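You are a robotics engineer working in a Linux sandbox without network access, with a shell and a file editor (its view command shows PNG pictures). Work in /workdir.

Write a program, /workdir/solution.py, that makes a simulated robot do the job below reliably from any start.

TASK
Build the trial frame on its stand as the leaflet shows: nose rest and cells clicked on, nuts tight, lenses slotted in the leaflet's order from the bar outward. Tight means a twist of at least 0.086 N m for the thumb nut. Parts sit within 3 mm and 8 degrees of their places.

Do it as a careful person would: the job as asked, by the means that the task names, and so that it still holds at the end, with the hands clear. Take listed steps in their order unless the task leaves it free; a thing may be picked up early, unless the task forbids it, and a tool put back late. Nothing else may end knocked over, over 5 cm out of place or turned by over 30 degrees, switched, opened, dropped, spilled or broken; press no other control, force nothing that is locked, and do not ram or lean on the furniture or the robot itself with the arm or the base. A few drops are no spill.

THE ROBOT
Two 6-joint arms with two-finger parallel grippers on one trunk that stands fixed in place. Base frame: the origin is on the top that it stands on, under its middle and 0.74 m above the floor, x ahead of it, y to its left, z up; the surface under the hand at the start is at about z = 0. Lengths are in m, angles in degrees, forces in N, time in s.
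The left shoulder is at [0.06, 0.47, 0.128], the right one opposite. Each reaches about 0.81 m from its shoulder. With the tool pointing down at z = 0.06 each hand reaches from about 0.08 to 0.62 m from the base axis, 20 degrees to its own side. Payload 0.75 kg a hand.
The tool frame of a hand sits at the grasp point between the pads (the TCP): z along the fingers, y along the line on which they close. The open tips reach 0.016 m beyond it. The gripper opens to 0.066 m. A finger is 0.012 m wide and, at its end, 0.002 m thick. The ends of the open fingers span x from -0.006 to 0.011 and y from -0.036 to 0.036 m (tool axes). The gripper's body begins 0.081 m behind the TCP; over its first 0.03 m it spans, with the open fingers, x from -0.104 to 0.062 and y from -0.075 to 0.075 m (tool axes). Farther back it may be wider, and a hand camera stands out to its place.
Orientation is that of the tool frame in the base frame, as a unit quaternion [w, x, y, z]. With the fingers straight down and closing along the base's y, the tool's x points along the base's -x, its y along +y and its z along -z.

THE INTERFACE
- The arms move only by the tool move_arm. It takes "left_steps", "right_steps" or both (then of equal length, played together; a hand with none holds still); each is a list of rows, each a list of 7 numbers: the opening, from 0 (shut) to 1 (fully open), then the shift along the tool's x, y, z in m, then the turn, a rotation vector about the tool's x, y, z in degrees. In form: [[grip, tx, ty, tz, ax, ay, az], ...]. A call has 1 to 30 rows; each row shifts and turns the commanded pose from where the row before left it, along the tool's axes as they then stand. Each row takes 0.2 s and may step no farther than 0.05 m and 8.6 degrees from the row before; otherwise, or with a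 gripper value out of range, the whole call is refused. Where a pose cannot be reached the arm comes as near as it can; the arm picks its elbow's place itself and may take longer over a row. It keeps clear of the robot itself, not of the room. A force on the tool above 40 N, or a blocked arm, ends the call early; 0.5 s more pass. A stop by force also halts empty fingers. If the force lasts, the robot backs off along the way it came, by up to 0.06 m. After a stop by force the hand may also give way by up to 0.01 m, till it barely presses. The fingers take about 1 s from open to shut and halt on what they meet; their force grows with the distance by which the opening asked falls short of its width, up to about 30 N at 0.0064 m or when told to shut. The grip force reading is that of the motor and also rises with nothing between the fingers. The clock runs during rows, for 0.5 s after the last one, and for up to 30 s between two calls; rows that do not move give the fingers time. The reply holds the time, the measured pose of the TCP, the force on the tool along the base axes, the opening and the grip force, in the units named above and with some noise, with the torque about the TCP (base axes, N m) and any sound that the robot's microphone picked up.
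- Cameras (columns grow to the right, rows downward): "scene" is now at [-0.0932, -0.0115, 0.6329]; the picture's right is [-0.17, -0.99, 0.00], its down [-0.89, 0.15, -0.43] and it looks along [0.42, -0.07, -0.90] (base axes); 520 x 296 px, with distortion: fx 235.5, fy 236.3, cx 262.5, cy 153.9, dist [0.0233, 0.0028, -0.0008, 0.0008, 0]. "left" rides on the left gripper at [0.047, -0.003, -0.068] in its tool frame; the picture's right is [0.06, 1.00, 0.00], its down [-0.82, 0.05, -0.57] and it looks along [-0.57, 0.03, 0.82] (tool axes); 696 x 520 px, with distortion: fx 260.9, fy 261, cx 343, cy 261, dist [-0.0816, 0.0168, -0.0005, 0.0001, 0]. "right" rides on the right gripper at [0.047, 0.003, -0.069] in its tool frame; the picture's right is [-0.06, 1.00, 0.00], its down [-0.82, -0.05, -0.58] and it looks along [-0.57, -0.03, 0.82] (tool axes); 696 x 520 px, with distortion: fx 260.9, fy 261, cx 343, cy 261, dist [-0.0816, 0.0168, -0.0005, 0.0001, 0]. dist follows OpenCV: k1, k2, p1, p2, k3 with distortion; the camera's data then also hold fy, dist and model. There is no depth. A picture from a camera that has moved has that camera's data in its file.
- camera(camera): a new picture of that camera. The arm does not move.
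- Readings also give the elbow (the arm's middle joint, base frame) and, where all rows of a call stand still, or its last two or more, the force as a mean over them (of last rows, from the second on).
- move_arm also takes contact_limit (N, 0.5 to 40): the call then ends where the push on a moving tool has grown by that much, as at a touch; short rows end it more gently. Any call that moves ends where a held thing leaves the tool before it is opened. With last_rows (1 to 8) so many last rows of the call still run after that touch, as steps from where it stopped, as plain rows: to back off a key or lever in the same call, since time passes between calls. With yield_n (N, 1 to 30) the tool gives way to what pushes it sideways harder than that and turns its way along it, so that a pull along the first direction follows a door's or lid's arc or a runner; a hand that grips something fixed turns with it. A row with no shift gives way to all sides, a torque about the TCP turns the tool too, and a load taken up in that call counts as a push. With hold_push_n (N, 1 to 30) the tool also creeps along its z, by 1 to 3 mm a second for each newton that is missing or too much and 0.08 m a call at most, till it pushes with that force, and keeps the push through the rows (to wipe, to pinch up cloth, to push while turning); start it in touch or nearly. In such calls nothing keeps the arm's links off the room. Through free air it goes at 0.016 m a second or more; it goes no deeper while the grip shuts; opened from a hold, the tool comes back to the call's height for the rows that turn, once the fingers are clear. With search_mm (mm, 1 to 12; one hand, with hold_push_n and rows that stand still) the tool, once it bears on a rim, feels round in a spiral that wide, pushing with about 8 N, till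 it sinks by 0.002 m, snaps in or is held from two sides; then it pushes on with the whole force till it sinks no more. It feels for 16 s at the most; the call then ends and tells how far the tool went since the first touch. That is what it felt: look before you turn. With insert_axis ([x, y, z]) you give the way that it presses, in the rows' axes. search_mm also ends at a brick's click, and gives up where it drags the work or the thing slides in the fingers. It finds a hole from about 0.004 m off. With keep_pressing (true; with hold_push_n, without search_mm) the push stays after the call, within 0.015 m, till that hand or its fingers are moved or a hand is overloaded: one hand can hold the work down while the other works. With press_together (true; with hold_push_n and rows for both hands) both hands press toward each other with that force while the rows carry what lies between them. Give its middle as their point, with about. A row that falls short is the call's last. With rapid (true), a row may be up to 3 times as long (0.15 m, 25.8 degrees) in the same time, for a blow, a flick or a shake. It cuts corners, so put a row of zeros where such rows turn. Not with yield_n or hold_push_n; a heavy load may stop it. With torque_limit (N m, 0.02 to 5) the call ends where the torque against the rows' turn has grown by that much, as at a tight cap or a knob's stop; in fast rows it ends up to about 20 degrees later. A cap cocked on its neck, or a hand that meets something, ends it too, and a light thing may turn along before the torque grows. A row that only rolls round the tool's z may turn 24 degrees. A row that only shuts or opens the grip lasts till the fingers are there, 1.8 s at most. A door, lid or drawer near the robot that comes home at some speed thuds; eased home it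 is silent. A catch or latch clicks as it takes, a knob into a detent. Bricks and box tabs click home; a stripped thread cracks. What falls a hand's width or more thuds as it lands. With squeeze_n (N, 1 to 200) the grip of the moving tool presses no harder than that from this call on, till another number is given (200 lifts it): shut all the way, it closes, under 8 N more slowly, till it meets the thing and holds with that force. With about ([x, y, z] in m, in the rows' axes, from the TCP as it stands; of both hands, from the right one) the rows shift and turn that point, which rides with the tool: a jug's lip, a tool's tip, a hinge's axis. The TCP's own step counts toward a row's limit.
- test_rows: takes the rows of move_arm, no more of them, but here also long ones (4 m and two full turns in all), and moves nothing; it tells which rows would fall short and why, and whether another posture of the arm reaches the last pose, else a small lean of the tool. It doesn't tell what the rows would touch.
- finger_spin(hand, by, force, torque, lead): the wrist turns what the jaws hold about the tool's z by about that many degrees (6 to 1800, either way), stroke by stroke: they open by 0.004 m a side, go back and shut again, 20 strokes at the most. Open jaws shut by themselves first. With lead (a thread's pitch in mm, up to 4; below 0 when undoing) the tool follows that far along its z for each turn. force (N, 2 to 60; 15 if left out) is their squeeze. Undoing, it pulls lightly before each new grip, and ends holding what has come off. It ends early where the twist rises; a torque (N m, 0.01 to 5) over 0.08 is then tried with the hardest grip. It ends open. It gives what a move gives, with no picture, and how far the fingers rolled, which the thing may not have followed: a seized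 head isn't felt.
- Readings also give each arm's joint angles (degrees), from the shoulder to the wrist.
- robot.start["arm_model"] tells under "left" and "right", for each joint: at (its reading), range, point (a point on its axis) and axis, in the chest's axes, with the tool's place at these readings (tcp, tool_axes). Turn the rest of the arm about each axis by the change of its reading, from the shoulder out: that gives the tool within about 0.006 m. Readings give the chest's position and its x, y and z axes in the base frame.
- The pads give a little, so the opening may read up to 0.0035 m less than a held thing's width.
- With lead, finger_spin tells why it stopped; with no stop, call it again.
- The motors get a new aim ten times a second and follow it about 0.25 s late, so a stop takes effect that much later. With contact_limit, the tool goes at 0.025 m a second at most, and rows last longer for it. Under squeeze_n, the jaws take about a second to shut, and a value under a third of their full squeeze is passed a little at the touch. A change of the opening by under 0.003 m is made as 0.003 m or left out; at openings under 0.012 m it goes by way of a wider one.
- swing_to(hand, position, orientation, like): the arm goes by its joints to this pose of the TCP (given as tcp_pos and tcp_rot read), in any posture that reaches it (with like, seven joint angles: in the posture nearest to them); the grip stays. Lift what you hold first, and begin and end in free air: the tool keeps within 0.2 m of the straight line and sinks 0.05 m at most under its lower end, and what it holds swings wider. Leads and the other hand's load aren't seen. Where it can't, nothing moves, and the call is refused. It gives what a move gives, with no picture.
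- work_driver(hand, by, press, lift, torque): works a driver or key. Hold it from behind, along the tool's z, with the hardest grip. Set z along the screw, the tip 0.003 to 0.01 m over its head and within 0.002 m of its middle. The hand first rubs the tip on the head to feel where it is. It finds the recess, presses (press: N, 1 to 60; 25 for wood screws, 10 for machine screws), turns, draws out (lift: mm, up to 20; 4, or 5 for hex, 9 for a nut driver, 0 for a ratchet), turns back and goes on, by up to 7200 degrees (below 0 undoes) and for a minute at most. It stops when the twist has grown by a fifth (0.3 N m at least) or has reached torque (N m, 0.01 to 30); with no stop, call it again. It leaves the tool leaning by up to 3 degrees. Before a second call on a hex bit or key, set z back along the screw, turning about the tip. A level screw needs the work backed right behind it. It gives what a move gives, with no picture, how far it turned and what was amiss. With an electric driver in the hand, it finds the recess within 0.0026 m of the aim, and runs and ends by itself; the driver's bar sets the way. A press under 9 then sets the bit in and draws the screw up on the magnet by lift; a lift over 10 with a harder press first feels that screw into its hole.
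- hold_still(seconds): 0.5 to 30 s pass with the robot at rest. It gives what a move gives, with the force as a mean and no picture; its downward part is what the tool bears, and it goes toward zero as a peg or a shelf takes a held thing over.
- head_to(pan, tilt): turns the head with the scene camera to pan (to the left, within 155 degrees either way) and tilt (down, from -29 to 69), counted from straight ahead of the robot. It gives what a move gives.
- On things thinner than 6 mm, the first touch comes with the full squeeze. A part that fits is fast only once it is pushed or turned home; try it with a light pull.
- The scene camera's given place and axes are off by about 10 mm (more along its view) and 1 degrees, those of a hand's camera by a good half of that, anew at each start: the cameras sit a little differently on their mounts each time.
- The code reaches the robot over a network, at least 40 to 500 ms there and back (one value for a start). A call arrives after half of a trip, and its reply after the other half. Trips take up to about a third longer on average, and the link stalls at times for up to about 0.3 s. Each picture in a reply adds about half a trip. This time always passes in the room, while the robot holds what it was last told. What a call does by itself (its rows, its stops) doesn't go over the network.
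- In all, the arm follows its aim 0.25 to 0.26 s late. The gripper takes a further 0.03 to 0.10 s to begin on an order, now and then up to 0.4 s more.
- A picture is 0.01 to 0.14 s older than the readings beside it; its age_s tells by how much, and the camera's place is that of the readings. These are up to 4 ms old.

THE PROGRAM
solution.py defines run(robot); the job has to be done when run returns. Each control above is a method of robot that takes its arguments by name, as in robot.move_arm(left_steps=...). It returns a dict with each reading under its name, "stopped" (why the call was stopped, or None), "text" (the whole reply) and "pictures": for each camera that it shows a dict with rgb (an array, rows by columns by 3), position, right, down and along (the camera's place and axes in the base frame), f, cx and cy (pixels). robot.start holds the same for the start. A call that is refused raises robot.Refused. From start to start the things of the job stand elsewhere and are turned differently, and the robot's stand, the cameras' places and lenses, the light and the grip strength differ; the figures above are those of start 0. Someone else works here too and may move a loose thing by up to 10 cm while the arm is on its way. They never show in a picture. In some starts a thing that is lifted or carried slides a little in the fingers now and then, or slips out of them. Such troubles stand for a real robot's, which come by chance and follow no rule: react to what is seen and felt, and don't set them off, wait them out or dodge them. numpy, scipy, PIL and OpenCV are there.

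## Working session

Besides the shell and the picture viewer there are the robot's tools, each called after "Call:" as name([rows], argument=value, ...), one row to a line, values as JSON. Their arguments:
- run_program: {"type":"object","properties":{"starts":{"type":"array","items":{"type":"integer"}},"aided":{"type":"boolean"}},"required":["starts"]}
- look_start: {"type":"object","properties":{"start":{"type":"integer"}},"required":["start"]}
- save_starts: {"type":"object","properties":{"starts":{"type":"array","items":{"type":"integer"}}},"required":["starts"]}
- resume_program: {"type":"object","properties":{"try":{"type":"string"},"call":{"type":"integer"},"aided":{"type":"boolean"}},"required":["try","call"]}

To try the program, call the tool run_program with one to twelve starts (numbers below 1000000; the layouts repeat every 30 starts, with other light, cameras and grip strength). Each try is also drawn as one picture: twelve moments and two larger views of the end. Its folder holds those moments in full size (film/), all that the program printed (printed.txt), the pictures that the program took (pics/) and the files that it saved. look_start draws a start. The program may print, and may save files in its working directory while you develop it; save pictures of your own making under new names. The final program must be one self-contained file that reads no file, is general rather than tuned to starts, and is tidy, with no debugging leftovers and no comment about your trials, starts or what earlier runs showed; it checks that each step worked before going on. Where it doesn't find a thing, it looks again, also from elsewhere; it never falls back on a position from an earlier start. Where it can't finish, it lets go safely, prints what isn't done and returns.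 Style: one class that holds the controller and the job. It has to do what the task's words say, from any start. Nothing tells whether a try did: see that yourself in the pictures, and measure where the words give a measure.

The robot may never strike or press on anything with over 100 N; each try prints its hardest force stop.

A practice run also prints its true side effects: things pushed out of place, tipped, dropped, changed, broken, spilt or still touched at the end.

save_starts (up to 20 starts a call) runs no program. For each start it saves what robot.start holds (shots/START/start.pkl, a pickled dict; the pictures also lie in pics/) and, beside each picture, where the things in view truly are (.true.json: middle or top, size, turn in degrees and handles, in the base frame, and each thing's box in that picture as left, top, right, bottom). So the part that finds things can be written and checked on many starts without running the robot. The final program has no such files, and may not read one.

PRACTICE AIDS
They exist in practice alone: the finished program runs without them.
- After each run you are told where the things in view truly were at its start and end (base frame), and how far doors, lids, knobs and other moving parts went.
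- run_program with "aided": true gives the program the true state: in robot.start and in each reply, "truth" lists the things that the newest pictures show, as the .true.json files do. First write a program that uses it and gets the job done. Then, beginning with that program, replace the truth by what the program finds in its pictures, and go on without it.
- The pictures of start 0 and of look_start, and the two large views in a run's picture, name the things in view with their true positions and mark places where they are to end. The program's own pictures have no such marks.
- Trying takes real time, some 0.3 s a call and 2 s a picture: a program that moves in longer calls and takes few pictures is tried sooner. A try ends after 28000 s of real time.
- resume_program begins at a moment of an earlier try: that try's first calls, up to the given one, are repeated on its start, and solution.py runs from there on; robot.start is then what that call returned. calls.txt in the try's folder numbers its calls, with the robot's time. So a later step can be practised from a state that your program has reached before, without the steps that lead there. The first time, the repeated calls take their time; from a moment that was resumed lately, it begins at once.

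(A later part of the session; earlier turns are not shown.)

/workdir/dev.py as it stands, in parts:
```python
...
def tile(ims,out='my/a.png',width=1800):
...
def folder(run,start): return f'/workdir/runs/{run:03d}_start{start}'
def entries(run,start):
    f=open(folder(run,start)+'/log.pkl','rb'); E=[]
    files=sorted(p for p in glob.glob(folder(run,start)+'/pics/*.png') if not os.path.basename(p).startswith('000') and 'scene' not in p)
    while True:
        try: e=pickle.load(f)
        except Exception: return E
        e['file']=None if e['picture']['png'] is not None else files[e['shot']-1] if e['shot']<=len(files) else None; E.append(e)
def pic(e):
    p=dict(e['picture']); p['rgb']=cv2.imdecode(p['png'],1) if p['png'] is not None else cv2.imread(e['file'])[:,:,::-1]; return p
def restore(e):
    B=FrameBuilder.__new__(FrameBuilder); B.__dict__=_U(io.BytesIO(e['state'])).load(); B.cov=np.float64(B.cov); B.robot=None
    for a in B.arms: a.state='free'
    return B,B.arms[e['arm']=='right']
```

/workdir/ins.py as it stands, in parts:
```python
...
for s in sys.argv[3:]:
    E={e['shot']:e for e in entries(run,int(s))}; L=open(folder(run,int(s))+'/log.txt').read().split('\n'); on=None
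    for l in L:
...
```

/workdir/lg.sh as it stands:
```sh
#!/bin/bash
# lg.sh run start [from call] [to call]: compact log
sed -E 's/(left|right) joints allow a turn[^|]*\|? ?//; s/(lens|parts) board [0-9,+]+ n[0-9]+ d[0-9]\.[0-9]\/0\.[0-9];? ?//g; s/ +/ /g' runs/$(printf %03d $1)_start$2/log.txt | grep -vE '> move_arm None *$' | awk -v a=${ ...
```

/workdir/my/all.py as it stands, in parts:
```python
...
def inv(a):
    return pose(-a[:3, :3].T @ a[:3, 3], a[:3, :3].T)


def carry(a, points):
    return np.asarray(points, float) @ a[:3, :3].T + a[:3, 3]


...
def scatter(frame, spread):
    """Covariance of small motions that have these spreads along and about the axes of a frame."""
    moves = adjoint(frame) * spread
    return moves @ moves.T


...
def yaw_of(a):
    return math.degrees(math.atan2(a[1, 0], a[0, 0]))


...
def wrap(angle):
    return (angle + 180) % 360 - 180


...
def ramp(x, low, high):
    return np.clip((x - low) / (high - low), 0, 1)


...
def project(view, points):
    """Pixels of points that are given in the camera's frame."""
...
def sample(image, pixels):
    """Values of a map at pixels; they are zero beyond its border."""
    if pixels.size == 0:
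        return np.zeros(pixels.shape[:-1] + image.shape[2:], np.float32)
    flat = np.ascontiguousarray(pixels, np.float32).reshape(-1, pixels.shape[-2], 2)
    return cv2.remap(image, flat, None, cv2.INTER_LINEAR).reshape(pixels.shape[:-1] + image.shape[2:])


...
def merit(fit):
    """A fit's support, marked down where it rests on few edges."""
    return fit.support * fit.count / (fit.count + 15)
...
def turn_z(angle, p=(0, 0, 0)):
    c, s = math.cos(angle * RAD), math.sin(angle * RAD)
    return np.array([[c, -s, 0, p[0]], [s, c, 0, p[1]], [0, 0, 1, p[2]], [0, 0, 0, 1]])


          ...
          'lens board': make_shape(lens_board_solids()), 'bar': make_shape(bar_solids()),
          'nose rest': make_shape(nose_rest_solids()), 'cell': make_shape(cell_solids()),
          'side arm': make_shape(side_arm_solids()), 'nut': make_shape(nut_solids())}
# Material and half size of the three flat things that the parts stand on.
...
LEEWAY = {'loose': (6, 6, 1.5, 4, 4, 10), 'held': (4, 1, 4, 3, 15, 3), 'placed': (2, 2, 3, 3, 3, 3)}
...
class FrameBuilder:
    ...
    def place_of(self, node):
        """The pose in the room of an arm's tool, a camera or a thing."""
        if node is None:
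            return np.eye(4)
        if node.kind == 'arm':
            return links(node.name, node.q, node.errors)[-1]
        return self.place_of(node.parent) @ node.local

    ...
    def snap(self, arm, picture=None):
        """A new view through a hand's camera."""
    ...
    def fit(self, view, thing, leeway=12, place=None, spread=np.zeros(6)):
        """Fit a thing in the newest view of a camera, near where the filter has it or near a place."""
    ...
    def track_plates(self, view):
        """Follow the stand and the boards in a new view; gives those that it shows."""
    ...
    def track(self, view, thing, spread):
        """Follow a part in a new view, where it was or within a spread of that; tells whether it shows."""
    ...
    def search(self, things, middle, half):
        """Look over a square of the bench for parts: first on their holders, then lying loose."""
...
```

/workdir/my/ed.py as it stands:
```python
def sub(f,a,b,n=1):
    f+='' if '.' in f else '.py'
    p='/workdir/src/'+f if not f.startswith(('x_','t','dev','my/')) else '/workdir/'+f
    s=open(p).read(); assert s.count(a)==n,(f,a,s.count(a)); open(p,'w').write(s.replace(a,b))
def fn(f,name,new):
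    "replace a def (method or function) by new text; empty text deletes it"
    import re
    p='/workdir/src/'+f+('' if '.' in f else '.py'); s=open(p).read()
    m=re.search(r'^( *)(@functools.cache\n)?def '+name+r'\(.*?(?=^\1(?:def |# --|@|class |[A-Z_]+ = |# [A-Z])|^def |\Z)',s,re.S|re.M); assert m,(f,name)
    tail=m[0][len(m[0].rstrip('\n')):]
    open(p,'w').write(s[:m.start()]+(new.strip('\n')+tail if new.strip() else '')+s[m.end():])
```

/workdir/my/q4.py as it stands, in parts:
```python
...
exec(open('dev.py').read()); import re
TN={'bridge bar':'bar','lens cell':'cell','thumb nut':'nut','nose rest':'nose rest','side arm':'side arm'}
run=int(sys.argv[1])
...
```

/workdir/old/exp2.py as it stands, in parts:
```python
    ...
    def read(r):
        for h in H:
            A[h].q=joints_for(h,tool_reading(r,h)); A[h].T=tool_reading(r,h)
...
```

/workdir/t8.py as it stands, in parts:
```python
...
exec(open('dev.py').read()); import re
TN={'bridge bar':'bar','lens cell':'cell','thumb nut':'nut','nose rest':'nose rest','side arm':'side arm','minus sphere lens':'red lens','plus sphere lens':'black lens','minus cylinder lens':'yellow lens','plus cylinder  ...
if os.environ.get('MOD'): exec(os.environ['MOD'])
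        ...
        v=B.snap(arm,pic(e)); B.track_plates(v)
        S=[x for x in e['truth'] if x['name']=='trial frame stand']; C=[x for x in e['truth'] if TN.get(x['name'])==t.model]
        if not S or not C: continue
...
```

View /workdir/runs/020_start56/film.png

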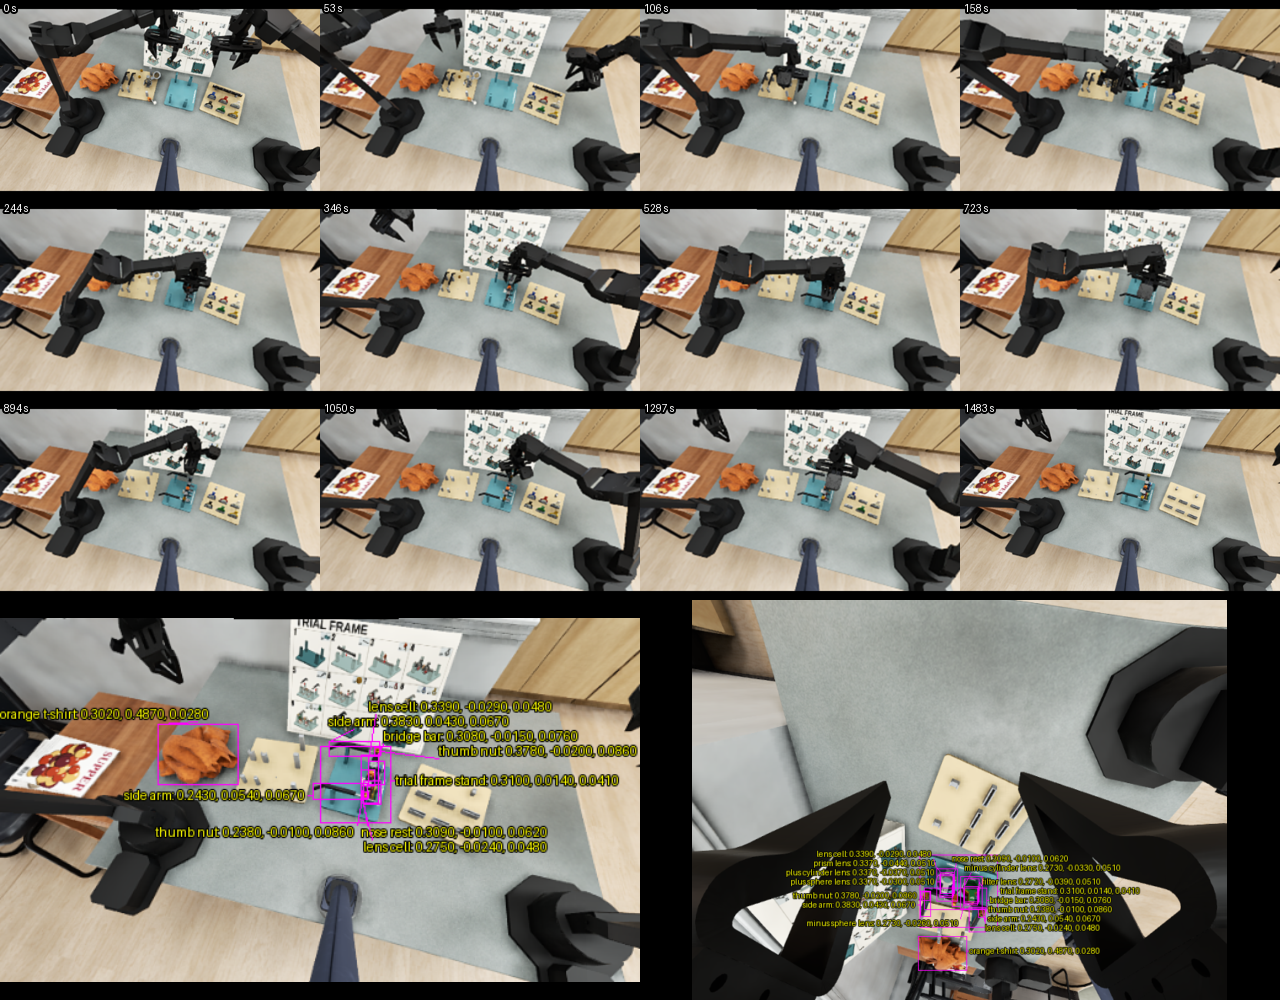

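```bash
cd /workdir; cat > tr.py <<'E'
# tr.py run start [shot from] [shot to]: changes of the true poses of the frame's parts relative to the stand
exec(open('dev.py').read()); import re
SH={'bridge bar':'bar','lens cell':'cell','thumb nut':'nut','nose rest':'rest','side arm':'arm','minus sphere lens':'red','plus sphere lens':'black','minus cylinder lens':'yellow','plus cylinder lens':'blue','filter lens':'green','prism lens':'white'}
run,s=int(sys.argv[1]),int(sys.argv[2]); a,b=[int(x) for x in sys.argv[3:5]] or (0,999); only=os.environ.get('K','').split(',')
L=open(folder(run,s)+'/log.txt').read(); calls={int(k):int(c) for c,k in re.findall(r'c(\d+) +#(\d+)',L)}; last={}; S=None
for e in entries(run,s):
    T=e['truth'] or []; o=[]
    for t in T:
        if t['name']=='trial frame stand':
            S=turn_z(t['yaw'],np.array(t['centre'])*(1000,1000,0)); v=(*S[:2,3].round().astype(int).tolist(),t['yaw'])
            if 'S' not in last or np.abs(np.subtract(v,last['S'])).max()>1: o.append(f'STAND{v}'.replace(' ','')); last['S']=v
    for t in T if S is not None else []:
        if t['name'] in SH and (only==[''] or SH[t['name']] in only):
            p=carry(inv(S),np.array(t['centre'])*1000)
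            if abs(p[0])<95 and abs(p[1])<90 and p[2]<105:
                k=SH[t['name']]+('LR'[int(p[0]>0)] if SH[t['name']] in('cell','nut','arm') else ''); v=(*p.round().astype(int).tolist(),round(wrap(t['yaw']-yaw_of(S))),t['tilt'])
                if k not in last or np.abs(np.subtract(v,last[k])).max()>1: o.append(f'{k}({v[0]},{v[1]},{v[2]} y{v[3]} t{v[4]})'); last[k]=v
    if o and a<=e['shot']<=b: print(f"#{e['shot']} c{calls.get(e['shot'],'')} {[w for w in e['where'] if w not in('advance','work','build','run','see','see_seat','look_at','approach','come_down_on','look_around')][-1:]}".replace("'",''),' '.join(o))
E
for s in 30 29; do echo == $s; python tr.py 20 $s | tail -32; done
```

```text
== 30
#0 c [calibrate] STAND(295,13,15.0)
#14 c39 [insert] bar(-1,-31,95 y0 t0)
#15 c59 [check_fit] bar(0,-29,76 y0 t0)
#28 c103 [insert] rest(1,-19,93 y-1 t3)
#29 c128 [check_fit] rest(0,-24,62 y-1 t0)
#34 c148 [insert] cellL(-35,-49,77 y-1 t3)
#35 c165 [check_fit] cellL(-33,-41,48 y0 t0)
#48 c207 [insert] cellR(33,-51,76 y0 t1)
#49 c223 [check_fit] bar(1,-30,76 y0 t6) rest(1,-23,63 y-1 t6) cellL(-31,-39,48 y0 t6) cellR(33,-39,49 y0 t6)
#52 c251 [check_fit] cellR(33,-39,48 y2 t6)
#55 c265 [pick] bar(1,-30,76 y0 t8) rest(1,-23,63 y-1 t8) cellL(-31,-38,48 y0 t8) cellR(33,-38,48 y2 t8)
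#57 c270 [insert] armL(-68,34,104 y1 t9)
#58 c286 [check_fit] bar(1,-30,76 y0 t4) armL(-70,32,68 y0 t0) rest(1,-24,63 y0 t4) cellL(-31,-40,48 y0 t4) cellR(33,-40,48 y2 t4)
#63 c305 [insert] armR(70,32,96 y0 t0)
#64 c319 [check_fit] bar(1,-30,76 y0 t6) armR(70,33,68 y1 t1) rest(1,-23,63 y-1 t6) cellL(-31,-39,48 y0 t6) cellR(33,-39,48 y2 t6)
#92 c446 [check_fit] nutR(70,-31,90 y-78 t5)
#95 c480 [check_fit] bar(0,-29,76 y0 t0) rest(1,-23,62 y-1 t0) cellL(-32,-41,48 y0 t0) cellR(34,-41,48 y2 t0) nutR(71,-29,88 y42 t0)
#98 c518 [check_fit] cellR(32,-42,48 y2 t0) nutR(70,-30,86 y175 t0)
#101 c544 [tighten] STAND(296,15,16.0) bar(0,-31,76 y0 t0) rest(0,-25,62 y-1 t0) cellL(-32,-43,48 y0 t0) nutR(70,-31,86 y-85 t0)
#103 c558 [tighten] armL(-69,34,67 y0 t0)
#105 c573 [tighten] STAND(298,17,17.0) bar(3,-31,83 y3 t5) armR(70,35,69 y2 t5) armL(-70,29,69 y2 t4) rest(3,-27,68 y2 t5) cellL(-28,-47,56 y2 t5) cellR(36,-43,57 y4 t5) nutR(73,-28,93 y-94 t5)
== 29
#14 c41 [insert] bar(0,-28,100 y0 t1)
#15 c56 [check_fit] bar(1,-30,76 y0 t0)
#23 c82 [insert] rest(1,-19,90 y0 t0)
#24 c98 [check_fit] rest(1,-24,63 y0 t0)
#32 c142 [insert] cellL(-31,-48,77 y0 t0)
#33 c152 [insert] bar(0,-31,76 y0 t8) rest(-1,-23,63 y-1 t8) cellL(-32,-39,56 y0 t16)
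#34 c155 [insert] bar(0,-30,76 y0 t0) rest(1,-24,62 y-1 t0)
#37 c162 [insert] cellL(-32,-49,78 y0 t1)
#38 c182 [check_fit] cellL(-32,-42,50 y0 t0)
#41 c199 [check_fit] cellL(-32,-42,48 y0 t0)
#46 c219 [insert] cellR(32,-48,78 y0 t0)
#47 c247 [check_fit] bar(0,-30,76 y0 t5) rest(0,-24,63 y0 t5) cellL(-32,-40,48 y0 t5) cellR(31,-40,49 y0 t5)
#48 c249 [push_home] bar(0,-31,76 y0 t8) rest(-1,-23,63 y0 t8) cellL(-32,-39,48 y0 t8) cellR(32,-40,49 y0 t8)
#50 c263 [check_fit] bar(0,-30,76 y0 t5) rest(0,-24,63 y0 t5) cellL(-32,-40,48 y0 t5) cellR(31,-40,48 y0 t5)
#51 c266 [pick] bar(-1,-31,76 y0 t9) rest(-1,-23,63 y0 t9) cellL(-32,-39,48 y0 t9) cellR(31,-39,48 y0 t9)
#52 c268 [pick] bar(0,-30,76 y0 t5) rest(0,-24,63 y0 t5) cellL(-32,-40,48 y0 t5) cellR(31,-40,48 y0 t5)
#55 c289 [insert] armL(-69,32,96 y0 t1)
#56 c306 [check_fit] bar(0,-30,76 y0 t1) armL(-70,34,67 y0 t0) rest(1,-24,62 y0 t1) cellL(-32,-42,48 y0 t1) cellR(32,-41,48 y0 t1)
#61 c328 [insert] armR(69,32,97 y0 t1)
#62 c342 [check_fit] armR(70,32,67 y0 t0)
#82 c402 [check_fit] nutL(-70,-30,90 y130 t0)
#85 c423 [check_fit] nutL(-70,-31,88 y-93 t0)
#88 c444 [check_fit] nutL(-70,-30,86 y43 t0)
#91 c470 [tighten] bar(12,-36,80 y-5 t7) armL(-45,32,62 y-11 t7) armR(73,20,71 y7 t5) rest(13,-32,66 y-6 t7) cellL(-19,-47,53 y-5 t7) nutL(-58,-28,87 y101 t7) cellR(44,-54,56 y-6 t7)
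#93 c488 [check_fit] STAND(265,-35,167.0) bar(0,-31,79 y-2 t10) armL(-59,32,58 y-10 t10) armR(70,31,69 y0 t5) rest(0,-28,65 y-2 t10) cellL(-31,-46,53 y-2 t10) nutL(-71,-28,87 y102 t10) cellR(33,-48,56 y-2 t10)
#100 c519 [check_fit] rest(1,-26,65 y-1 t10)
#106 c548 [check_fit] cellR(34,-45,56 y-1 t10)
#112 c576 [check_fit] bar(1,-30,79 y0 t10) cellL(-31,-45,53 y0 t10)
#124 c645 [check_fit] armR(69,33,69 y1 t5)
#133 c691 [check_fit] bar(0,-29,76 y0 t9) armR(70,36,68 y1 t1) rest(1,-25,62 y0 t9) cellL(-31,-44,51 y0 t9) nutL(-70,-27,86 y104 t9) cellR(33,-44,51 y0 t9)
#140 c745 [check_fit] STAND(308,25,86.0) bar(-1,-30,76 y0 t4) armL(-61,34,72 y-10 t4) armR(70,33,68 y-1 t1) rest(0,-23,63 y0 t4) cellL(-32,-39,48 y0 t4) nutL(-70,-31,86 y113 t4) cellR(32,-39,48 y0 t4)
#146 c770 [examine] STAND(311,19,89.0) bar(3,-42,76 y-7 t23) armL(-52,27,96 y-12 t23) armR(71,12,70 y1 t4) rest(4,-31,66 y-7 t23) cellL(-30,-38,48 y-7 t23) nutL(-66,-37,89 y108 t23) cellR(33,-45,45 y-7 t23)
```

```bash
cd /workdir; for s in 22 23 25 27 28 29 56 30; do grep -B3 "nut does not show" runs/020_start$s/log.txt | grep -E "#|PICK|INSERT|opening" | sed -E 's/(lens|parts) board [0-9,+]+ n[0-9]+ d[0-9]\.[0-9]\/0\.[0-9];? ?//g; s/ +/ /g' | cut -c1-150 | head -4 | sed "s/^/$s/"; done; W=170 ./lg.sh 20 30 335 362; cat v.py
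```

```text
22 515 c363 INSERT left left nut [0. 0. 0. 0. 0. 0.] 29.60
22 519 c365 #71 L stand 69,68 n524 d0.6/0.1; !left nut 20,18 n45; bar 53,56 n279 d0.5/1.6
22 522 c367 INSERT left left nut [0. 0. 0. 0. 0. 0.] 29.60
22 526 c369 #73 L stand 67,67 n507 d0.7/0.1; !left nut 22,23 n46; bar 48,52 n282 d0.6/0.9
23 806 c557 INSERT left right nut [ 0. 0. 0. 0. 0. 90.] 29.60
23 811 c559 #106 L stand 74,74 n374 d0.7/0.1; right nut 61,62 n67 d0.4/0.9; bar 56,50 n125 d0.8/1.5
23 813 c561 #107 L stand 73,73 n431 d0.5/0.1; !right nut 29,29 n67; bar 56,51 n140 d0.4/0.1
25 1038 c753 opening 14.00
25 1040 c755 #159 L !stand 49,53 n218; !left nut 25,25 n57
27 624 c389 INSERT left left nut [0. 0. 0. 0. 0. 0.] 29.60
27 628 c391 #74 L stand 70,70 n554 d0.2/0.1; !left nut 15,21 n48; bar 47,49 n294 d0.2/1.9
27 1033 c639 INSERT left right nut [0. 0. 0. 0. 0. 0.] 29.60
27 1036 c641 #113 L stand 72,71 n411 d0.3/0.1; right nut 33,35 n48 d0.2/0.7; bar 54,56 n278 d0.4/0.4
28 994 c642 PICK left right nut grasp[0. 0. 5.]z[ 0. -0.7 0.7]y[1. 0. 0.] [0. 0. 0. 0. 0. 0.] 23.60
28 1005 c644 #97 L stand 77,78 n484 d0.8/0.2; !right nut 28,31 n59
29 475 c348 PICK left left nut grasp[0. 0. 8.5]z[ 0. -0. -1.]y[1. 0. 0.] [ 0. 0. 0. 0. 0. 30.] 39.60
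29 487 c350 #66 L left nut 57,56 n54 d0.5/0.3
29 490 c352 #67 L !left nut 0,0 n81
29 1054 c774 PICK left right nut grasp[0. 0. 8.5]z[ 0. -1. -0.3]y[1. 0. 0.] [0. 0. 0. 0. 0. 0.] 39.60
56 823 c515 PICK left right nut grasp[0. 0. 8.5]z[ 0. -0.3 -1. ]y[-1. 0. 0.] [ 0. 0. 0. 0. 0. 30.] 39.60
56 835 c517 #100 L stand 61,63 n322 d1.7/0.4; !lens board 61 n68; right nut 65,68 n46 d0.3/0.9
56 838 c519 #101 L stand 68 n135 d1.0/0.2; !right nut 23,23 n76
30 503 c345 INSERT left left nut [ 0. 0. 0. 0. 0. 30.] 29.60
30 514 c348 #71 L stand 75,75 n412 d0.5/0.2; !left nut 22,32 n53; bar 55,54 n315 d0.4/0.7
30 524 c352 INSERT left left nut [ 0. 0. 0. 0. 0. 30.] 29.60
30 534 c355 #73 L stand 75,75 n421 d0.2/0.2; !left nut 21,25 n53; bar 54,54 n324 d0.1/0.2
c340 aside [0.7]
c341 lower -0.51 -0.12 [-0.4 -0.7 3.6] [-0.8 -0. 0. ]
c343 opening 14.80
c345 #70 L left nut 36,36 n53 d0.2/0.6
c345 PLAN left nut 0.0s
c345 INSERT left left nut [ 0. 0. 0. 0. 0. 30.] 29.60
c348 #71 L stand 75,75 n412 d0.5/0.2; !left nut 22,32 n53; bar 55,54 n315 d0.4/0.7
c348 SETBACK the left nut does not show
c348 RECOVER
c348 REVIEW_LOAD left
c352 #72 L stand 61,60 n280 d0.5/0.1; left nut 58,56 n53 d0.1/0.5
c352 PLAN left nut 0.0s
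c352 INSERT left left nut [ 0. 0. 0. 0. 0. 30.] 29.60
c355 #73 L stand 75,75 n421 d0.2/0.2; !left nut 21,25 n53; bar 54,54 n324 d0.1/0.2
c355 SETBACK the left nut does not show
c355 RECOVER
c356 REVIEW_LOAD left
c359 #74 L stand 62,63 n282 d0.6/0.1; left nut 58,55 n53 d0.1/0.2
c359 PLAN left nut 0.0s
c359 INSERT left left nut [ 0. 0. 0. 0. 0. 30.] 29.60
c362 #75 L stand 76,76 n417 d0.7/0.2; !left nut 20,26 n53; bar 55,55 n326 d0.6/0.3
c362 SETBACK the left nut does not show
c362 RECOVER
"solution.py", line 2395, in run
state is None: B.build()

"solution.py", line 2296, in build


"solution.py", line 2280, in work
Setback(f'the {thing.name} could not be fitted')
bar could not be fitted

# v.py run start shots... : pictures with the models after replaying the look; prints the truth of things on the stand
exec(open('dev.py').read())
run,s=int(sys.argv[1]),int(sys.argv[2]); E={e['shot']:e for e in entries(run,s)}; ims=[]
TN={'bridge bar':'bar','lens cell':'cell','thumb nut':'nut','nose rest':'nose rest','side arm':'side arm','minus sphere lens':'red lens','plus sphere lens':'black lens','minus cylinder lens':'yellow lens','plus cylinder lens':'blue lens','filter lens':'green lens','prism lens':'white lens'}
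Z=float(os.environ.get('Z',1.3)); box_=[int(x) for x in os.environ.get('BOX','150,20,550,330').split(',')]
for a in sys.argv[3:]:
    e=E[int(a.rstrip('r'))]; B,arm=restore(e); p=pic(e); v=B.snap(arm,p)
    if a[-1]!='r':
        B.track_plates(v)
        for t in B.parts:
            if t.state in('held','placed'): B.track(v,t,LEEWAY[t.state])
    items=[] if a[-1]=='r' else [(t.shape,B.place_of(t),B.sight(v,t,B.place_of(t))[1]) for t in B.things if t.state!='unseen' and B.in_view(v,t)>0 and (t in B.parts or os.environ.get('P'))]
    im=draw(p['rgb'],v,items,Z,flip=False); x0,y0,x1,y1=[int(k*Z) for k in box_]; im=np.ascontiguousarray(im[y0:y1,x0:x1][::-1,::-1]); cv2.putText(im,a,(3,14),0,0.5,(255,0,255),1); ims.append(im)
    T=e['truth'] or []; S=[t for t in T if t['name']=='trial frame stand']
    if S and os.environ.get('T','1')=='1':
        S=turn_z(S[0]['yaw'],np.array(S[0]['centre'])*(1000,1000,0)); o=[]
        for t in T:
            if t['name'] in TN:
                c=carry(inv(S),np.array(t['centre'])*1000)
                if abs(c[0])<100 and abs(c[1])<90: o.append(f"{TN[t['name']]} {(c-SHAPES[TN[t['name']]].middle-(0,-30,76)).round().astype(int)} y{wrap(t['yaw']-yaw_of(S)):.0f} t{t['tilt']}")
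        print(a,'; '.join(o))
tile(ims,width=int(os.environ.get('WIDTH',1600)))
```

```bash
cd /workdir; export T=0 BOX=250,90,450,260 Z=2; python v.py 20 30 70r 71r 71 72 ; cp my/a.png my/b1.png; python v.py 20 29 66r 67r; cp my/a.png my/b2.png; python v.py 20 56 101r 101; cp my/a.png my/b3.png; python - <<'E'
import cv2,numpy as np
a,b,c=[cv2.imread(f'/workdir/my/b{k}.png') for k in (1,2,3)]
exec(open('/workdir/dev.py').read()); tile([a,b,c],'/workdir/my/a.png',1700)
E
cat src/c_vision.py | sed -n 1,235p
```

```text
# ---------------------------------------------------------------------------
# Pictures, and the fitting of shapes to the edges seen in them.
# ---------------------------------------------------------------------------

# Direction of each paint in the plane of log colour ratios, the leeway of that
# direction, and the least and most strength of the colour.
PAINTS = {'teal': (161, 14, 0.22, 9), 'wood': (9, 14, 0.16, 0.85), 'orange': (-7, 12, 0.6, 9),
          'brass': (16, 7, 0.72, 9), 'red': (-25, 16, 0.35, 9), 'blue': (186, 13, 0.3, 9),
          'yellow': (16, 9, 0.72, 9), 'green': (110, 38, 0.17, 9)}


def ramp(x, low, high):
    return np.clip((x - low) / (high - low), 0, 1)


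def colour_ratios(image):
    r, g, b = np.moveaxis(np.log(image + 8), -1, 0)
    return r - b, g - (r + b) / 2


def grey_level(rgb):
    """The colour that the grey bench top has in a picture."""
    pixels = cv2.resize(np.float32(rgb), None, fx=0.25, fy=0.25, interpolation=cv2.INTER_AREA).reshape(-1, 3)
    warm, green = colour_ratios(pixels)
    lit, middle = pixels.mean(1) > 60, (0.0, 0.04)
    for reach in (0.25, 0.15, 0.08):
        near = lit & (np.hypot(warm - middle[0], green - middle[1]) < reach)
        if near.sum() < 50:
            return np.full(3, 140.0)
        middle = np.median(warm[near]), np.median(green[near])
    return np.median(pixels[near], 0)


def make_view(picture, white):
    """A picture of a hand camera, with the maps that the fitting needs."""
    raw = cv2.GaussianBlur(np.float32(picture['rgb']), (0, 0), 0.6)
    image = raw * np.float32(130 / white)
    grey = image.mean(2, keepdims=True)
    vivid = grey + 1.6 * (image - grey)
    warm, green = colour_ratios(image)
    return SimpleNamespace(
        focal=np.array([picture['f'], picture.get('fy', picture['f'])]),
        centre=np.array([picture['cx'], picture['cy']]), dist=np.array(picture.get('dist', np.zeros(5)), float),
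        size=np.array(image.shape[1::-1]), grey=grey[..., 0], paints={}, pose=np.eye(4),
        slope_x=cv2.Scharr(vivid, -1, 1, 0, scale=1 / 32), slope_y=cv2.Scharr(vivid, -1, 0, 1, scale=1 / 32),
        hue=np.degrees(np.arctan2(green, warm)), strength=np.hypot(warm, green),
        glare=ramp(raw[..., 0], 238, 250) * ramp(raw[..., 1], 205, 230), clear=np.ones(raw.shape[:2], np.float32))


def paint(view, name):
    """For each pixel, how well it agrees with a material (0 to 1)."""
    if name not in view.paints:
        if name in PAINTS:
            hue, leeway, least, most = PAINTS[name]
            out = (ramp(np.abs(wrap(view.hue - hue)), 1.5 * leeway, 0.7 * leeway)
                   * ramp(view.strength, 0.6 * least, 1.2 * least) * ramp(view.strength, 1.2 * most, 0.9 * most))
        elif name in ('dark', 'black'):
            out = ramp(view.grey, 105, 65) * ramp(view.strength, 0.6, 0.35)
        elif name in ('pale', 'white'):
            out = ramp(view.grey, 50, 90) * ramp(view.strength, 0.42, 0.25)
        else:
            out = ramp(view.strength, 0.7, 0.3)
        view.paints[name] = np.float32(np.maximum(out, 0.8 * view.glare) if name in ('brass', 'steel') else out)
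    return view.paints[name]


def project(view, points):
    """Pixels of points that are given in the camera's frame."""
    z = np.maximum(points[..., 2], 5.0)
    x, y = np.clip(points[..., 0] / z, -3, 3), np.clip(points[..., 1] / z, -3, 3)
    k1, k2, p1, p2, k3 = view.dist
    r2 = x * x + y * y
    gain = 1 + r2 * (k1 + r2 * (k2 + r2 * k3))
    return np.stack([x * gain + 2 * p1 * x * y + p2 * (r2 + 2 * x * x),
                     y * gain + 2 * p2 * x * y + p1 * (r2 + 2 * y * y)], -1) * view.focal + view.centre


def pixels_of(view, points):
    """Pixels of points that are given in the room's frame."""
    return project(view, carry(inv(view.pose), points))


def sample(image, pixels):
    """Values of a map at pixels; they are zero beyond its border."""
    if pixels.size == 0:
        return np.zeros(pixels.shape[:-1] + image.shape[2:], np.float32)
    flat = np.ascontiguousarray(pixels, np.float32).reshape(-1, pixels.shape[-2], 2)
    return cv2.remap(image, flat, None, cv2.INTER_LINEAR).reshape(pixels.shape[:-1] + image.shape[2:])


def mask_out(view, solids):
    """Mark as not clear the picture's border and what convex solids (in the camera's frame) cover."""
    mask = np.ones(view.grey.shape, np.uint8)
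    mask[1:-1, 1:-1] = 0
    for corners in solids:
        points = np.vstack([t * corners[:, None] + (1 - t) * corners for t in (0.25, 0.5)]).reshape(-1, 3)
        points = points[points[:, 2] > 5]
        if len(points) > 2:
            cv2.fillConvexPoly(mask, cv2.convexHull(project(view, points).round().astype(np.int32)), 1)
    view.clear = np.float32(1 - cv2.dilate(mask, np.ones((5, 5))))


def outline(view, shape, place, others=(), step=3.0):
    """The edge points of a shape that a view should show; all places are in the camera's frame."""
    eye = inv(place)[:3, 3]
    sight = eye - shape.point
    front1, front2 = np.sum(shape.n1 * sight, 1) > 0, np.sum(shape.n2 * sight, 1) > 0
    rim = front1 ^ front2
    k = np.flatnonzero(rim | (front1 & front2 & ~shape.smooth))
    seen = carry(place, shape.point[k])
    pixel = project(view, seen)
    along = (project(view, seen + 0.1 * shape.tangent[k] @ place[:3, :3].T) - pixel) * 10
    keep = ((shape.rank[k] < np.linalg.norm(along, axis=1) * shape.length[k] / step)
            & (sample(view.clear, pixel) > 0.5) & (seen[:, 2] > 15))
    for other, where in [(shape, place), *others]:
        back = inv(where)
        keep[keep] = ~hidden_by(other, back[:3, 3], carry(back, seen[keep]))
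    k, seen, pixel = k[keep], seen[keep], pixel[keep]
    normal = unit(along[keep])[:, ::-1] * (1, -1)
    inward = project(view, seen + 0.1 * shape.inward[k] @ place[:3, :3].T) - pixel
    normal *= np.where(np.sum(normal * inward, 1) > 0, -1, 1)[:, None]
    # How the points move across their edges when the shape moves along and about its own axes.
    slope = np.stack([np.sum((project(view, seen + 0.05 * axis) - pixel) * normal, 1) * 20
                      for axis in place[:3, :3].T], 1)
    return SimpleNamespace(pixel=pixel, normal=normal, rim=rim[k], material=shape.material[k], point=shape.point[k],
                           jacobian=np.c_[slope, np.cross(shape.point[k], slope) * RAD])


def find_edges(view, line, reach, count=5):
    """Look across each point of an outline for the strongest steps; gives their offsets and weights."""
    step = 0.5 if reach < 12 else 1.0
    s = np.arange(-reach - step, reach + 1.5 * step, step)
    n = np.float32(line.normal[:, None])
    at = line.pixel[:, None] + s[None, :, None] * n
    gx, gy = sample(view.slope_x, at), sample(view.slope_y, at)
    across = np.sum((gx * n[..., :1] + gy * n[..., 1:]) ** 2, 2)
    askew = np.sum(gx ** 2 + gy ** 2, 2) - across
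    size = np.sqrt(across)
    left, mid, right, at = size[:, :-2], size[:, 1:-1], size[:, 2:], at[:, 1:-1]
    contrast = np.sqrt(np.maximum(across - 2 * askew, 0))[:, 1:-1] / (sample(view.grey, at) + 50)
    weight = contrast ** 2 / (contrast ** 2 + 0.045 ** 2) * ((mid >= left) & (mid > right))
    weight *= sample(view.clear, at) > 0.5
    for m in np.unique(line.material):
        rows = line.material == m
        inner = sample(paint(view, MATERIALS[m]), at[rows] - 1.6 * n[rows])
        outer = sample(paint(view, MATERIALS[m]), at[rows] + 1.6 * n[rows])
        weight[rows] *= 0.08 + 0.92 * np.where(line.rim[rows, None], inner, np.sqrt(inner * outer))
    offset = s[1:-1] + step * np.clip((left - right) / (2 * (left + right - 2 * mid) - 1e-6), -0.5, 0.5)
    best = np.argsort(-weight, 1)[:, :count]
    return np.take_along_axis(offset, best, 1), np.take_along_axis(weight, best, 1)


def borne_out(offset, weight, shift, blur):
    """For each edge point, how well an edge in the picture bears it out (0 to 1)."""
    return (weight * np.exp(-0.5 * ((offset - shift[..., None]) / blur) ** 2)).max(-1)


def settle(offset, weight, jacobian, x, mean, stiffness, blurs):
    """Move x till the edge points lie on the edges found; gives x and the edges' information."""
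    for blur in blurs:
        miss = offset - (jacobian @ x)[:, None]
        share = weight * np.exp(-0.5 * (miss / blur) ** 2)
        share /= (share.sum(1, keepdims=True) + 0.15) * max(1.2, blur) ** 2
        information = jacobian.T @ (jacobian * share.sum(1)[:, None])
        force = jacobian.T @ np.sum(share * miss, 1) - stiffness @ (x - mean)
        x = x + np.linalg.solve(information + stiffness, force)
    return x, information


def align(sights, shape, prior, cov, leeway=12):
    """Fit a shape to the edges in one or more views, near a pose in the room with a covariance.

    Each sight is a view with the other shapes that may hide it there. The leeway bounds the search,
    in pixels. Gives the pose, the edges' information and pull there, and the share of them that was seen.
    """
    stiffness, place, reach = np.linalg.inv(cov), prior, None
    for turn in range(7):
        lines = [outline(view, shape, inv(view.pose) @ place, others) for view, others in sights]
        jacobian = np.vstack([line.jacobian for line in lines])
        if len(jacobian) < 12:
            return SimpleNamespace(place=prior, support=0.0, count=0, reach=0)
        if reach is None:
            doubt = np.linalg.inv(stiffness + jacobian.T @ jacobian * 2 / (len(jacobian) * leeway ** 2))
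            widest = reach = np.clip(3 * np.sqrt(np.sum(jacobian @ doubt * jacobian, 1).mean()), 4, 45)
        found = [find_edges(view, line, reach) for (view, _), line in zip(sights, lines) if len(line.pixel)]
        offset, weight = (np.vstack(column) for column in zip(*found))
        mean, blurs = twist(inv(place) @ prior), np.geomspace(max(1.3, reach / 6), max(0.9, reach / 16), 6)
        starts = np.zeros((1, 6))
        if turn == 0 and reach > 5:
            starts = np.random.default_rng(0).normal(size=(int(40 * reach), 6)) @ np.linalg.cholesky(doubt).T
            starts[0] = 0
            few = slice(None, None, 1 + len(jacobian) // 120)
            scores = borne_out(offset[few], weight[few], starts @ jacobian[few].T, blurs[0]).sum(1)
            starts = starts[np.argsort(-scores)[:6]]
        fits = [settle(offset, weight, jacobian, x, mean, stiffness, blurs) for x in starts]
        scores = [borne_out(offset, weight, jacobian @ x, blurs[-1]).sum()
                  - 0.5 * (x - mean) @ stiffness @ (x - mean) for x, _ in fits]
        x, information = fits[int(np.argmax(scores))]
        place = stepped(place, x)
        if reach <= 4 and np.abs(jacobian @ x).mean() < 0.5:
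            break
        reach = max(4, reach / 3)
    seen = borne_out(offset, weight, jacobian @ x, 1.0)
    rim = np.concatenate([line.rim for line in lines])
    return SimpleNamespace(place=place, information=information, pull=stiffness @ (x - mean), lines=lines,
                           count=len(seen), seen=seen, reach=widest, prior=prior,
                           support=np.average(seen, weights=np.where(rim, 1, 0.4)))


def level_grid(xs, ys, z):
    return np.stack(np.broadcast_arrays(xs[None, :], ys[:, None], z), -1)


def peaks(score, count, apart):
    """Rows and columns of the highest spots of a map that lie some way apart."""
    top = score >= cv2.dilate(score, np.ones((2 * apart + 1,) * 2, np.uint8))
    rows, columns = np.nonzero(top & (score > 0))
    best = np.argsort(-score[rows, columns])[:count]
    return list(zip(rows[best], columns[best]))


def plate_spots(view, material, half, count):
    """Poses at which a flat rectangle of a material may lie on the bench."""
    cell = 4.0
    xs, ys = np.arange(-20, 620, cell), np.arange(-520, 520, cell)
    pixels = pixels_of(view, level_grid(xs, ys, 8))
    clear = sample(view.clear, pixels)
    evidence = sample(paint(view, material), pixels) * clear
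    near = np.arange(-42, 43) * cell
    yaws = np.arange(0, 90 if half[0] == half[1] else 180, 5)
    scores = []
    for yaw in yaws:
        out = (np.abs(level_grid(near, near, 0) @ rot((0, 0, yaw)))[..., :2] - half).max(-1)
```

View /workdir/my/a.png

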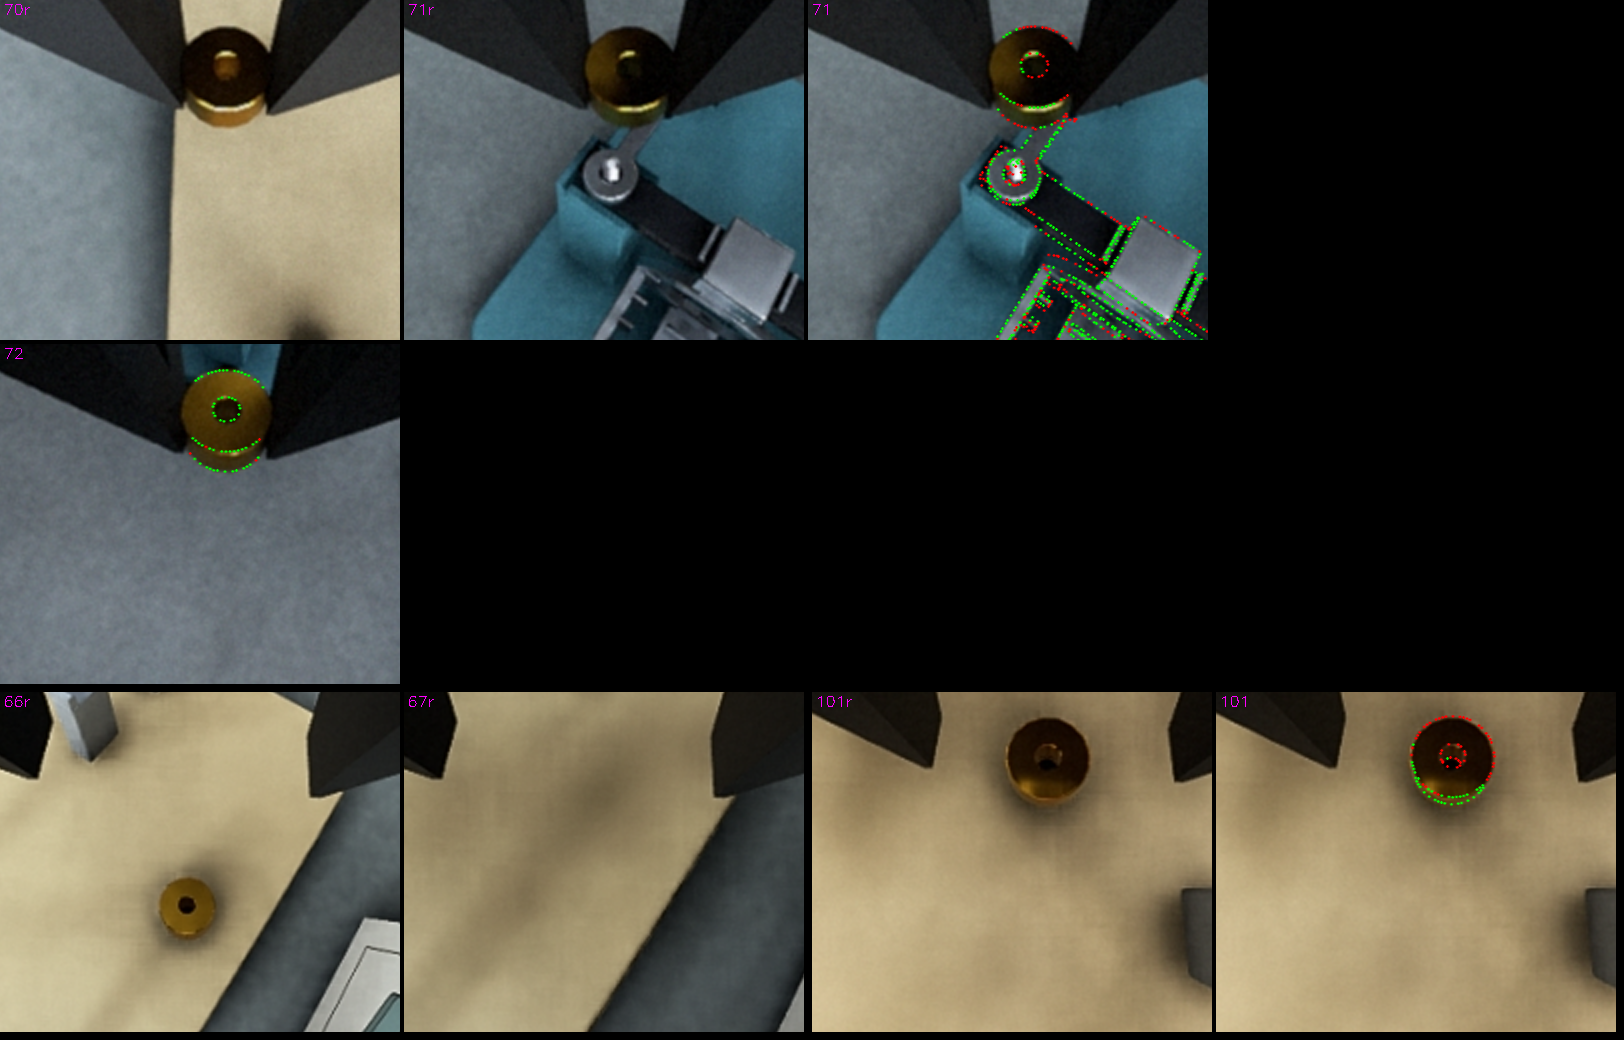

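```bash
cd /workdir; cat > my/q5.py <<'E'
exec(open('dev.py').read())
import matplotlib; matplotlib.use('Agg'); import matplotlib.pyplot as plt
X=[];W=[]
for s in (15,18,22,23,25,27,28,29,56,30,42):
    for e in entries(20,s):
        if not ({'insert','pick','tighten'}&set(e['where'])): continue
        B,arm=restore(e)
        N=[t for t in B.parts if t.kind=='nut' and t.state!='unseen' and np.linalg.norm((inv(B.place_of(arm))@B.place_of(t))[:3,3])<70]
        if not N or e['shot']%2: continue
        v=B.snap(arm,pic(e)); B.track_plates(v); t=N[0]; f=B.fit(v,t)
        if merit(f)<0.15: continue
        C=inv(v.pose)@f.place; cloud=t.shape.cloud; p=np.vstack([circle_ for circle_ in [np.c_[r*np.cos(a),r*np.sin(a),0*a+12] for r in (4.5,6.5) for a in [np.arange(0,6.28,0.5)]]])
        if f.place[2,2]<0.9: continue
        px=project(v,carry(C,p)); ok=sample(v.clear,px)>0.5
        X+=np.c_[sample(v.grey,px),sample(np.float32(v.hue),px),sample(np.float32(v.strength),px)][ok].tolist()
        g=px.mean(0)+np.random.randn(20,2)*60; ok=(sample(v.clear,g)>0.5)&(np.linalg.norm(g-px.mean(0),axis=1)>40)
        W+=np.c_[sample(v.grey,g),sample(np.float32(v.hue),g),sample(np.float32(v.strength),g)][ok].tolist()
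X=np.array(X);W=np.array(W); f,a=plt.subplots(1,2,figsize=(14,5))
a[0].plot(W[:,0],W[:,2],'.',c='grey',ms=2);a[0].plot(X[:,0],X[:,2],'r.',ms=2); a[0].set_xlim(0,200); a[0].grid(); a[1].plot(W[:,1],W[:,2],'.',c='grey',ms=2); a[1].scatter(X[:,1],X[:,2],c=X[:,0],s=3,vmax=80); a[1].set_xlim(-40,100); a[1].grid(); f.tight_layout(); f.savefig('my/a.png')
E
python my/q5.py 2>&1 | tail -3
```

```text
    import matplotlib; matplotlib.use('Agg'); import matplotlib.pyplot as plt
    ^^^^^^^^^^^^^^^^^
ModuleNotFoundError: No module named 'matplotlib'
```

View /workdir/my/a.png

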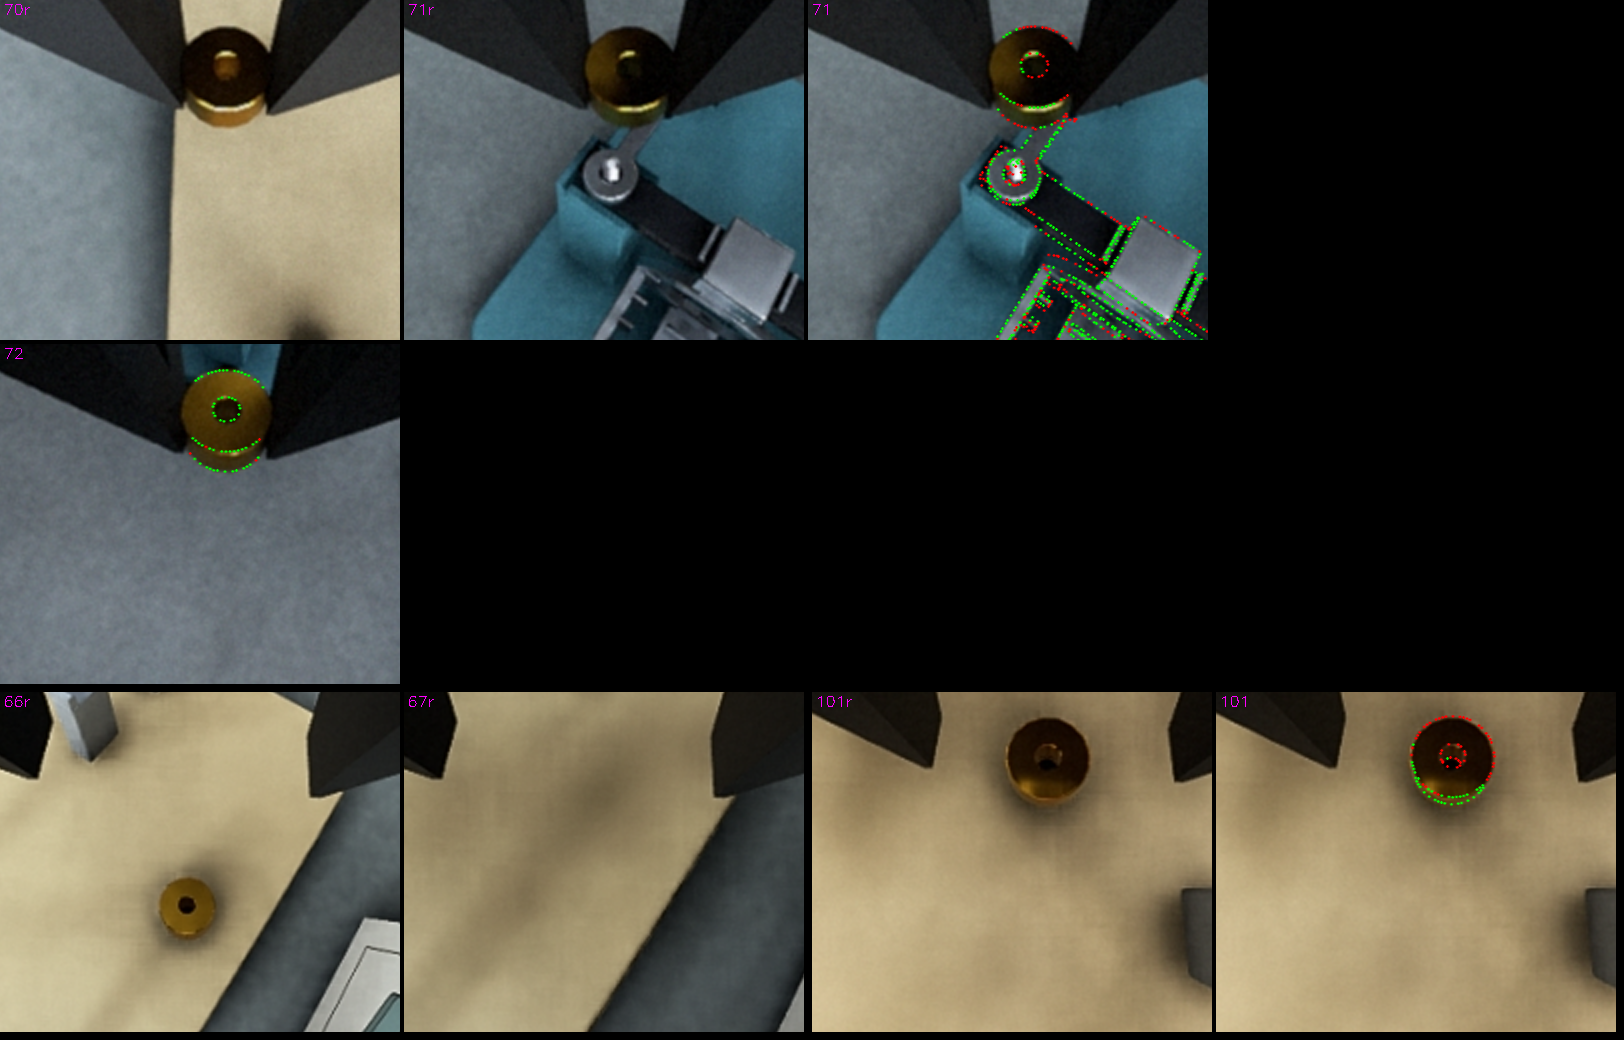

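```bash
cd /workdir; sed -i '/matplotlib/d; /^X=np.array/,$d' my/q5.py; cat >> my/q5.py <<'E'
X=np.array(X)
for lo,hi in (0,8),(8,14),(14,22),(22,35),(35,60),(60,255):
    k=(X[:,0]>=lo)&(X[:,0]<hi); print(lo,hi,k.sum(),'hue',np.percentile(X[k,1],(2,10,50,90,98)).round(),'strength',np.percentile(X[k,2],(2,10,50,90)))
E
python my/q5.py 2>&1 | tail -8
```

```text
0 8 7 hue [-8. -8. -3. -1. -1.] strength [0.61 0.69 0.93 1.03]
8 14 36 hue [-4. -1.  2.  8.  9.] strength [0.76 0.91 1.15 1.33]
14 22 92 hue [ 2.  6. 13. 14. 15.] strength [1.22 1.34 1.55 1.65]
22 35 539 hue [12. 14. 15. 16. 17.] strength [1.37 1.6  1.79 1.98]
35 60 977 hue [14. 15. 16. 17. 17.] strength [1.36 1.61 1.85 2.02]
60 255 851 hue [14. 15. 17. 21. 24.] strength [0.11 0.98 1.56 1.88]
```

```bash
cd /workdir; python - <<'E'
exec(open('/workdir/my/ed.py').read())
sub('c_vision',"'brass': (16, 7, 0.72, 9)","'brass': (17, 9, 0.72, 9)")
sub('c_vision','''            out = (ramp(np.abs(wrap(view.hue - hue)), 1.5 * leeway, 0.7 * leeway)
''','''            leeway = leeway + 20 * ramp(view.grey, 24, 10)
            out = (ramp(np.abs(wrap(view.hue - hue)), 1.5 * leeway, 0.7 * leeway)
''')
E
cat > rp.py <<'E'
# rp.py run pattern starts... : replay the looks in which a thing matching the pattern did not show
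exec(open('dev.py').read()); import re
run,pat=int(sys.argv[1]),sys.argv[2]
for s in sys.argv[3:]:
    E={e['shot']:e for e in entries(run,int(s))}; o=[]
    for l in open(folder(run,int(s))+'/log.txt'):
        m=re.search(r'#(\d+) .*!([a-z ]*(?:'+pat+r')[a-z ]*) (\d+)',l)
        if m and m[2]!='lens board':
            e=E[int(m[1])]; B,arm=restore(e); v=B.snap(arm,pic(e)); B.track_plates(v); t=[t for t in B.things if t.name==m[2]][0]
            f=B.fit(v,t); o.append(f"#{m[1]}{t.state[0]} {m[3]}>{merit(f)*100:.0f}{'' if B.track(v,t,LEEWAY[t.state]) else '!'}")
    print(s,' '.join(o))
E
python rp.py 20 nut 22 23 25 27 28 29 56 30 42 15 18
```

```text
22 #71h 20>1! #73h 22>1! #75h 26>0!
23 #107h 29>0!
25 #159h 25>1!
27 #74h 15>1! #75h 27>1! #114h 27>5! #118p 21>6! #124p 18>0! #130p 16>9! #134p 29>0! #137p 16>39 #138p 26>48
28 #97l 28>2!
29 #67l 0>0! #91p 2>2! #92p 1>1! #138p 18>38 #139p 15>44 #149l 23>22!
56 #101l 23>65
30 #71h 22>32 #73h 21>33 #75h 20>30 #77h 21>33 #79h 21>32 #81h 18>32 #83h 22>35
42 
15 
18 
```

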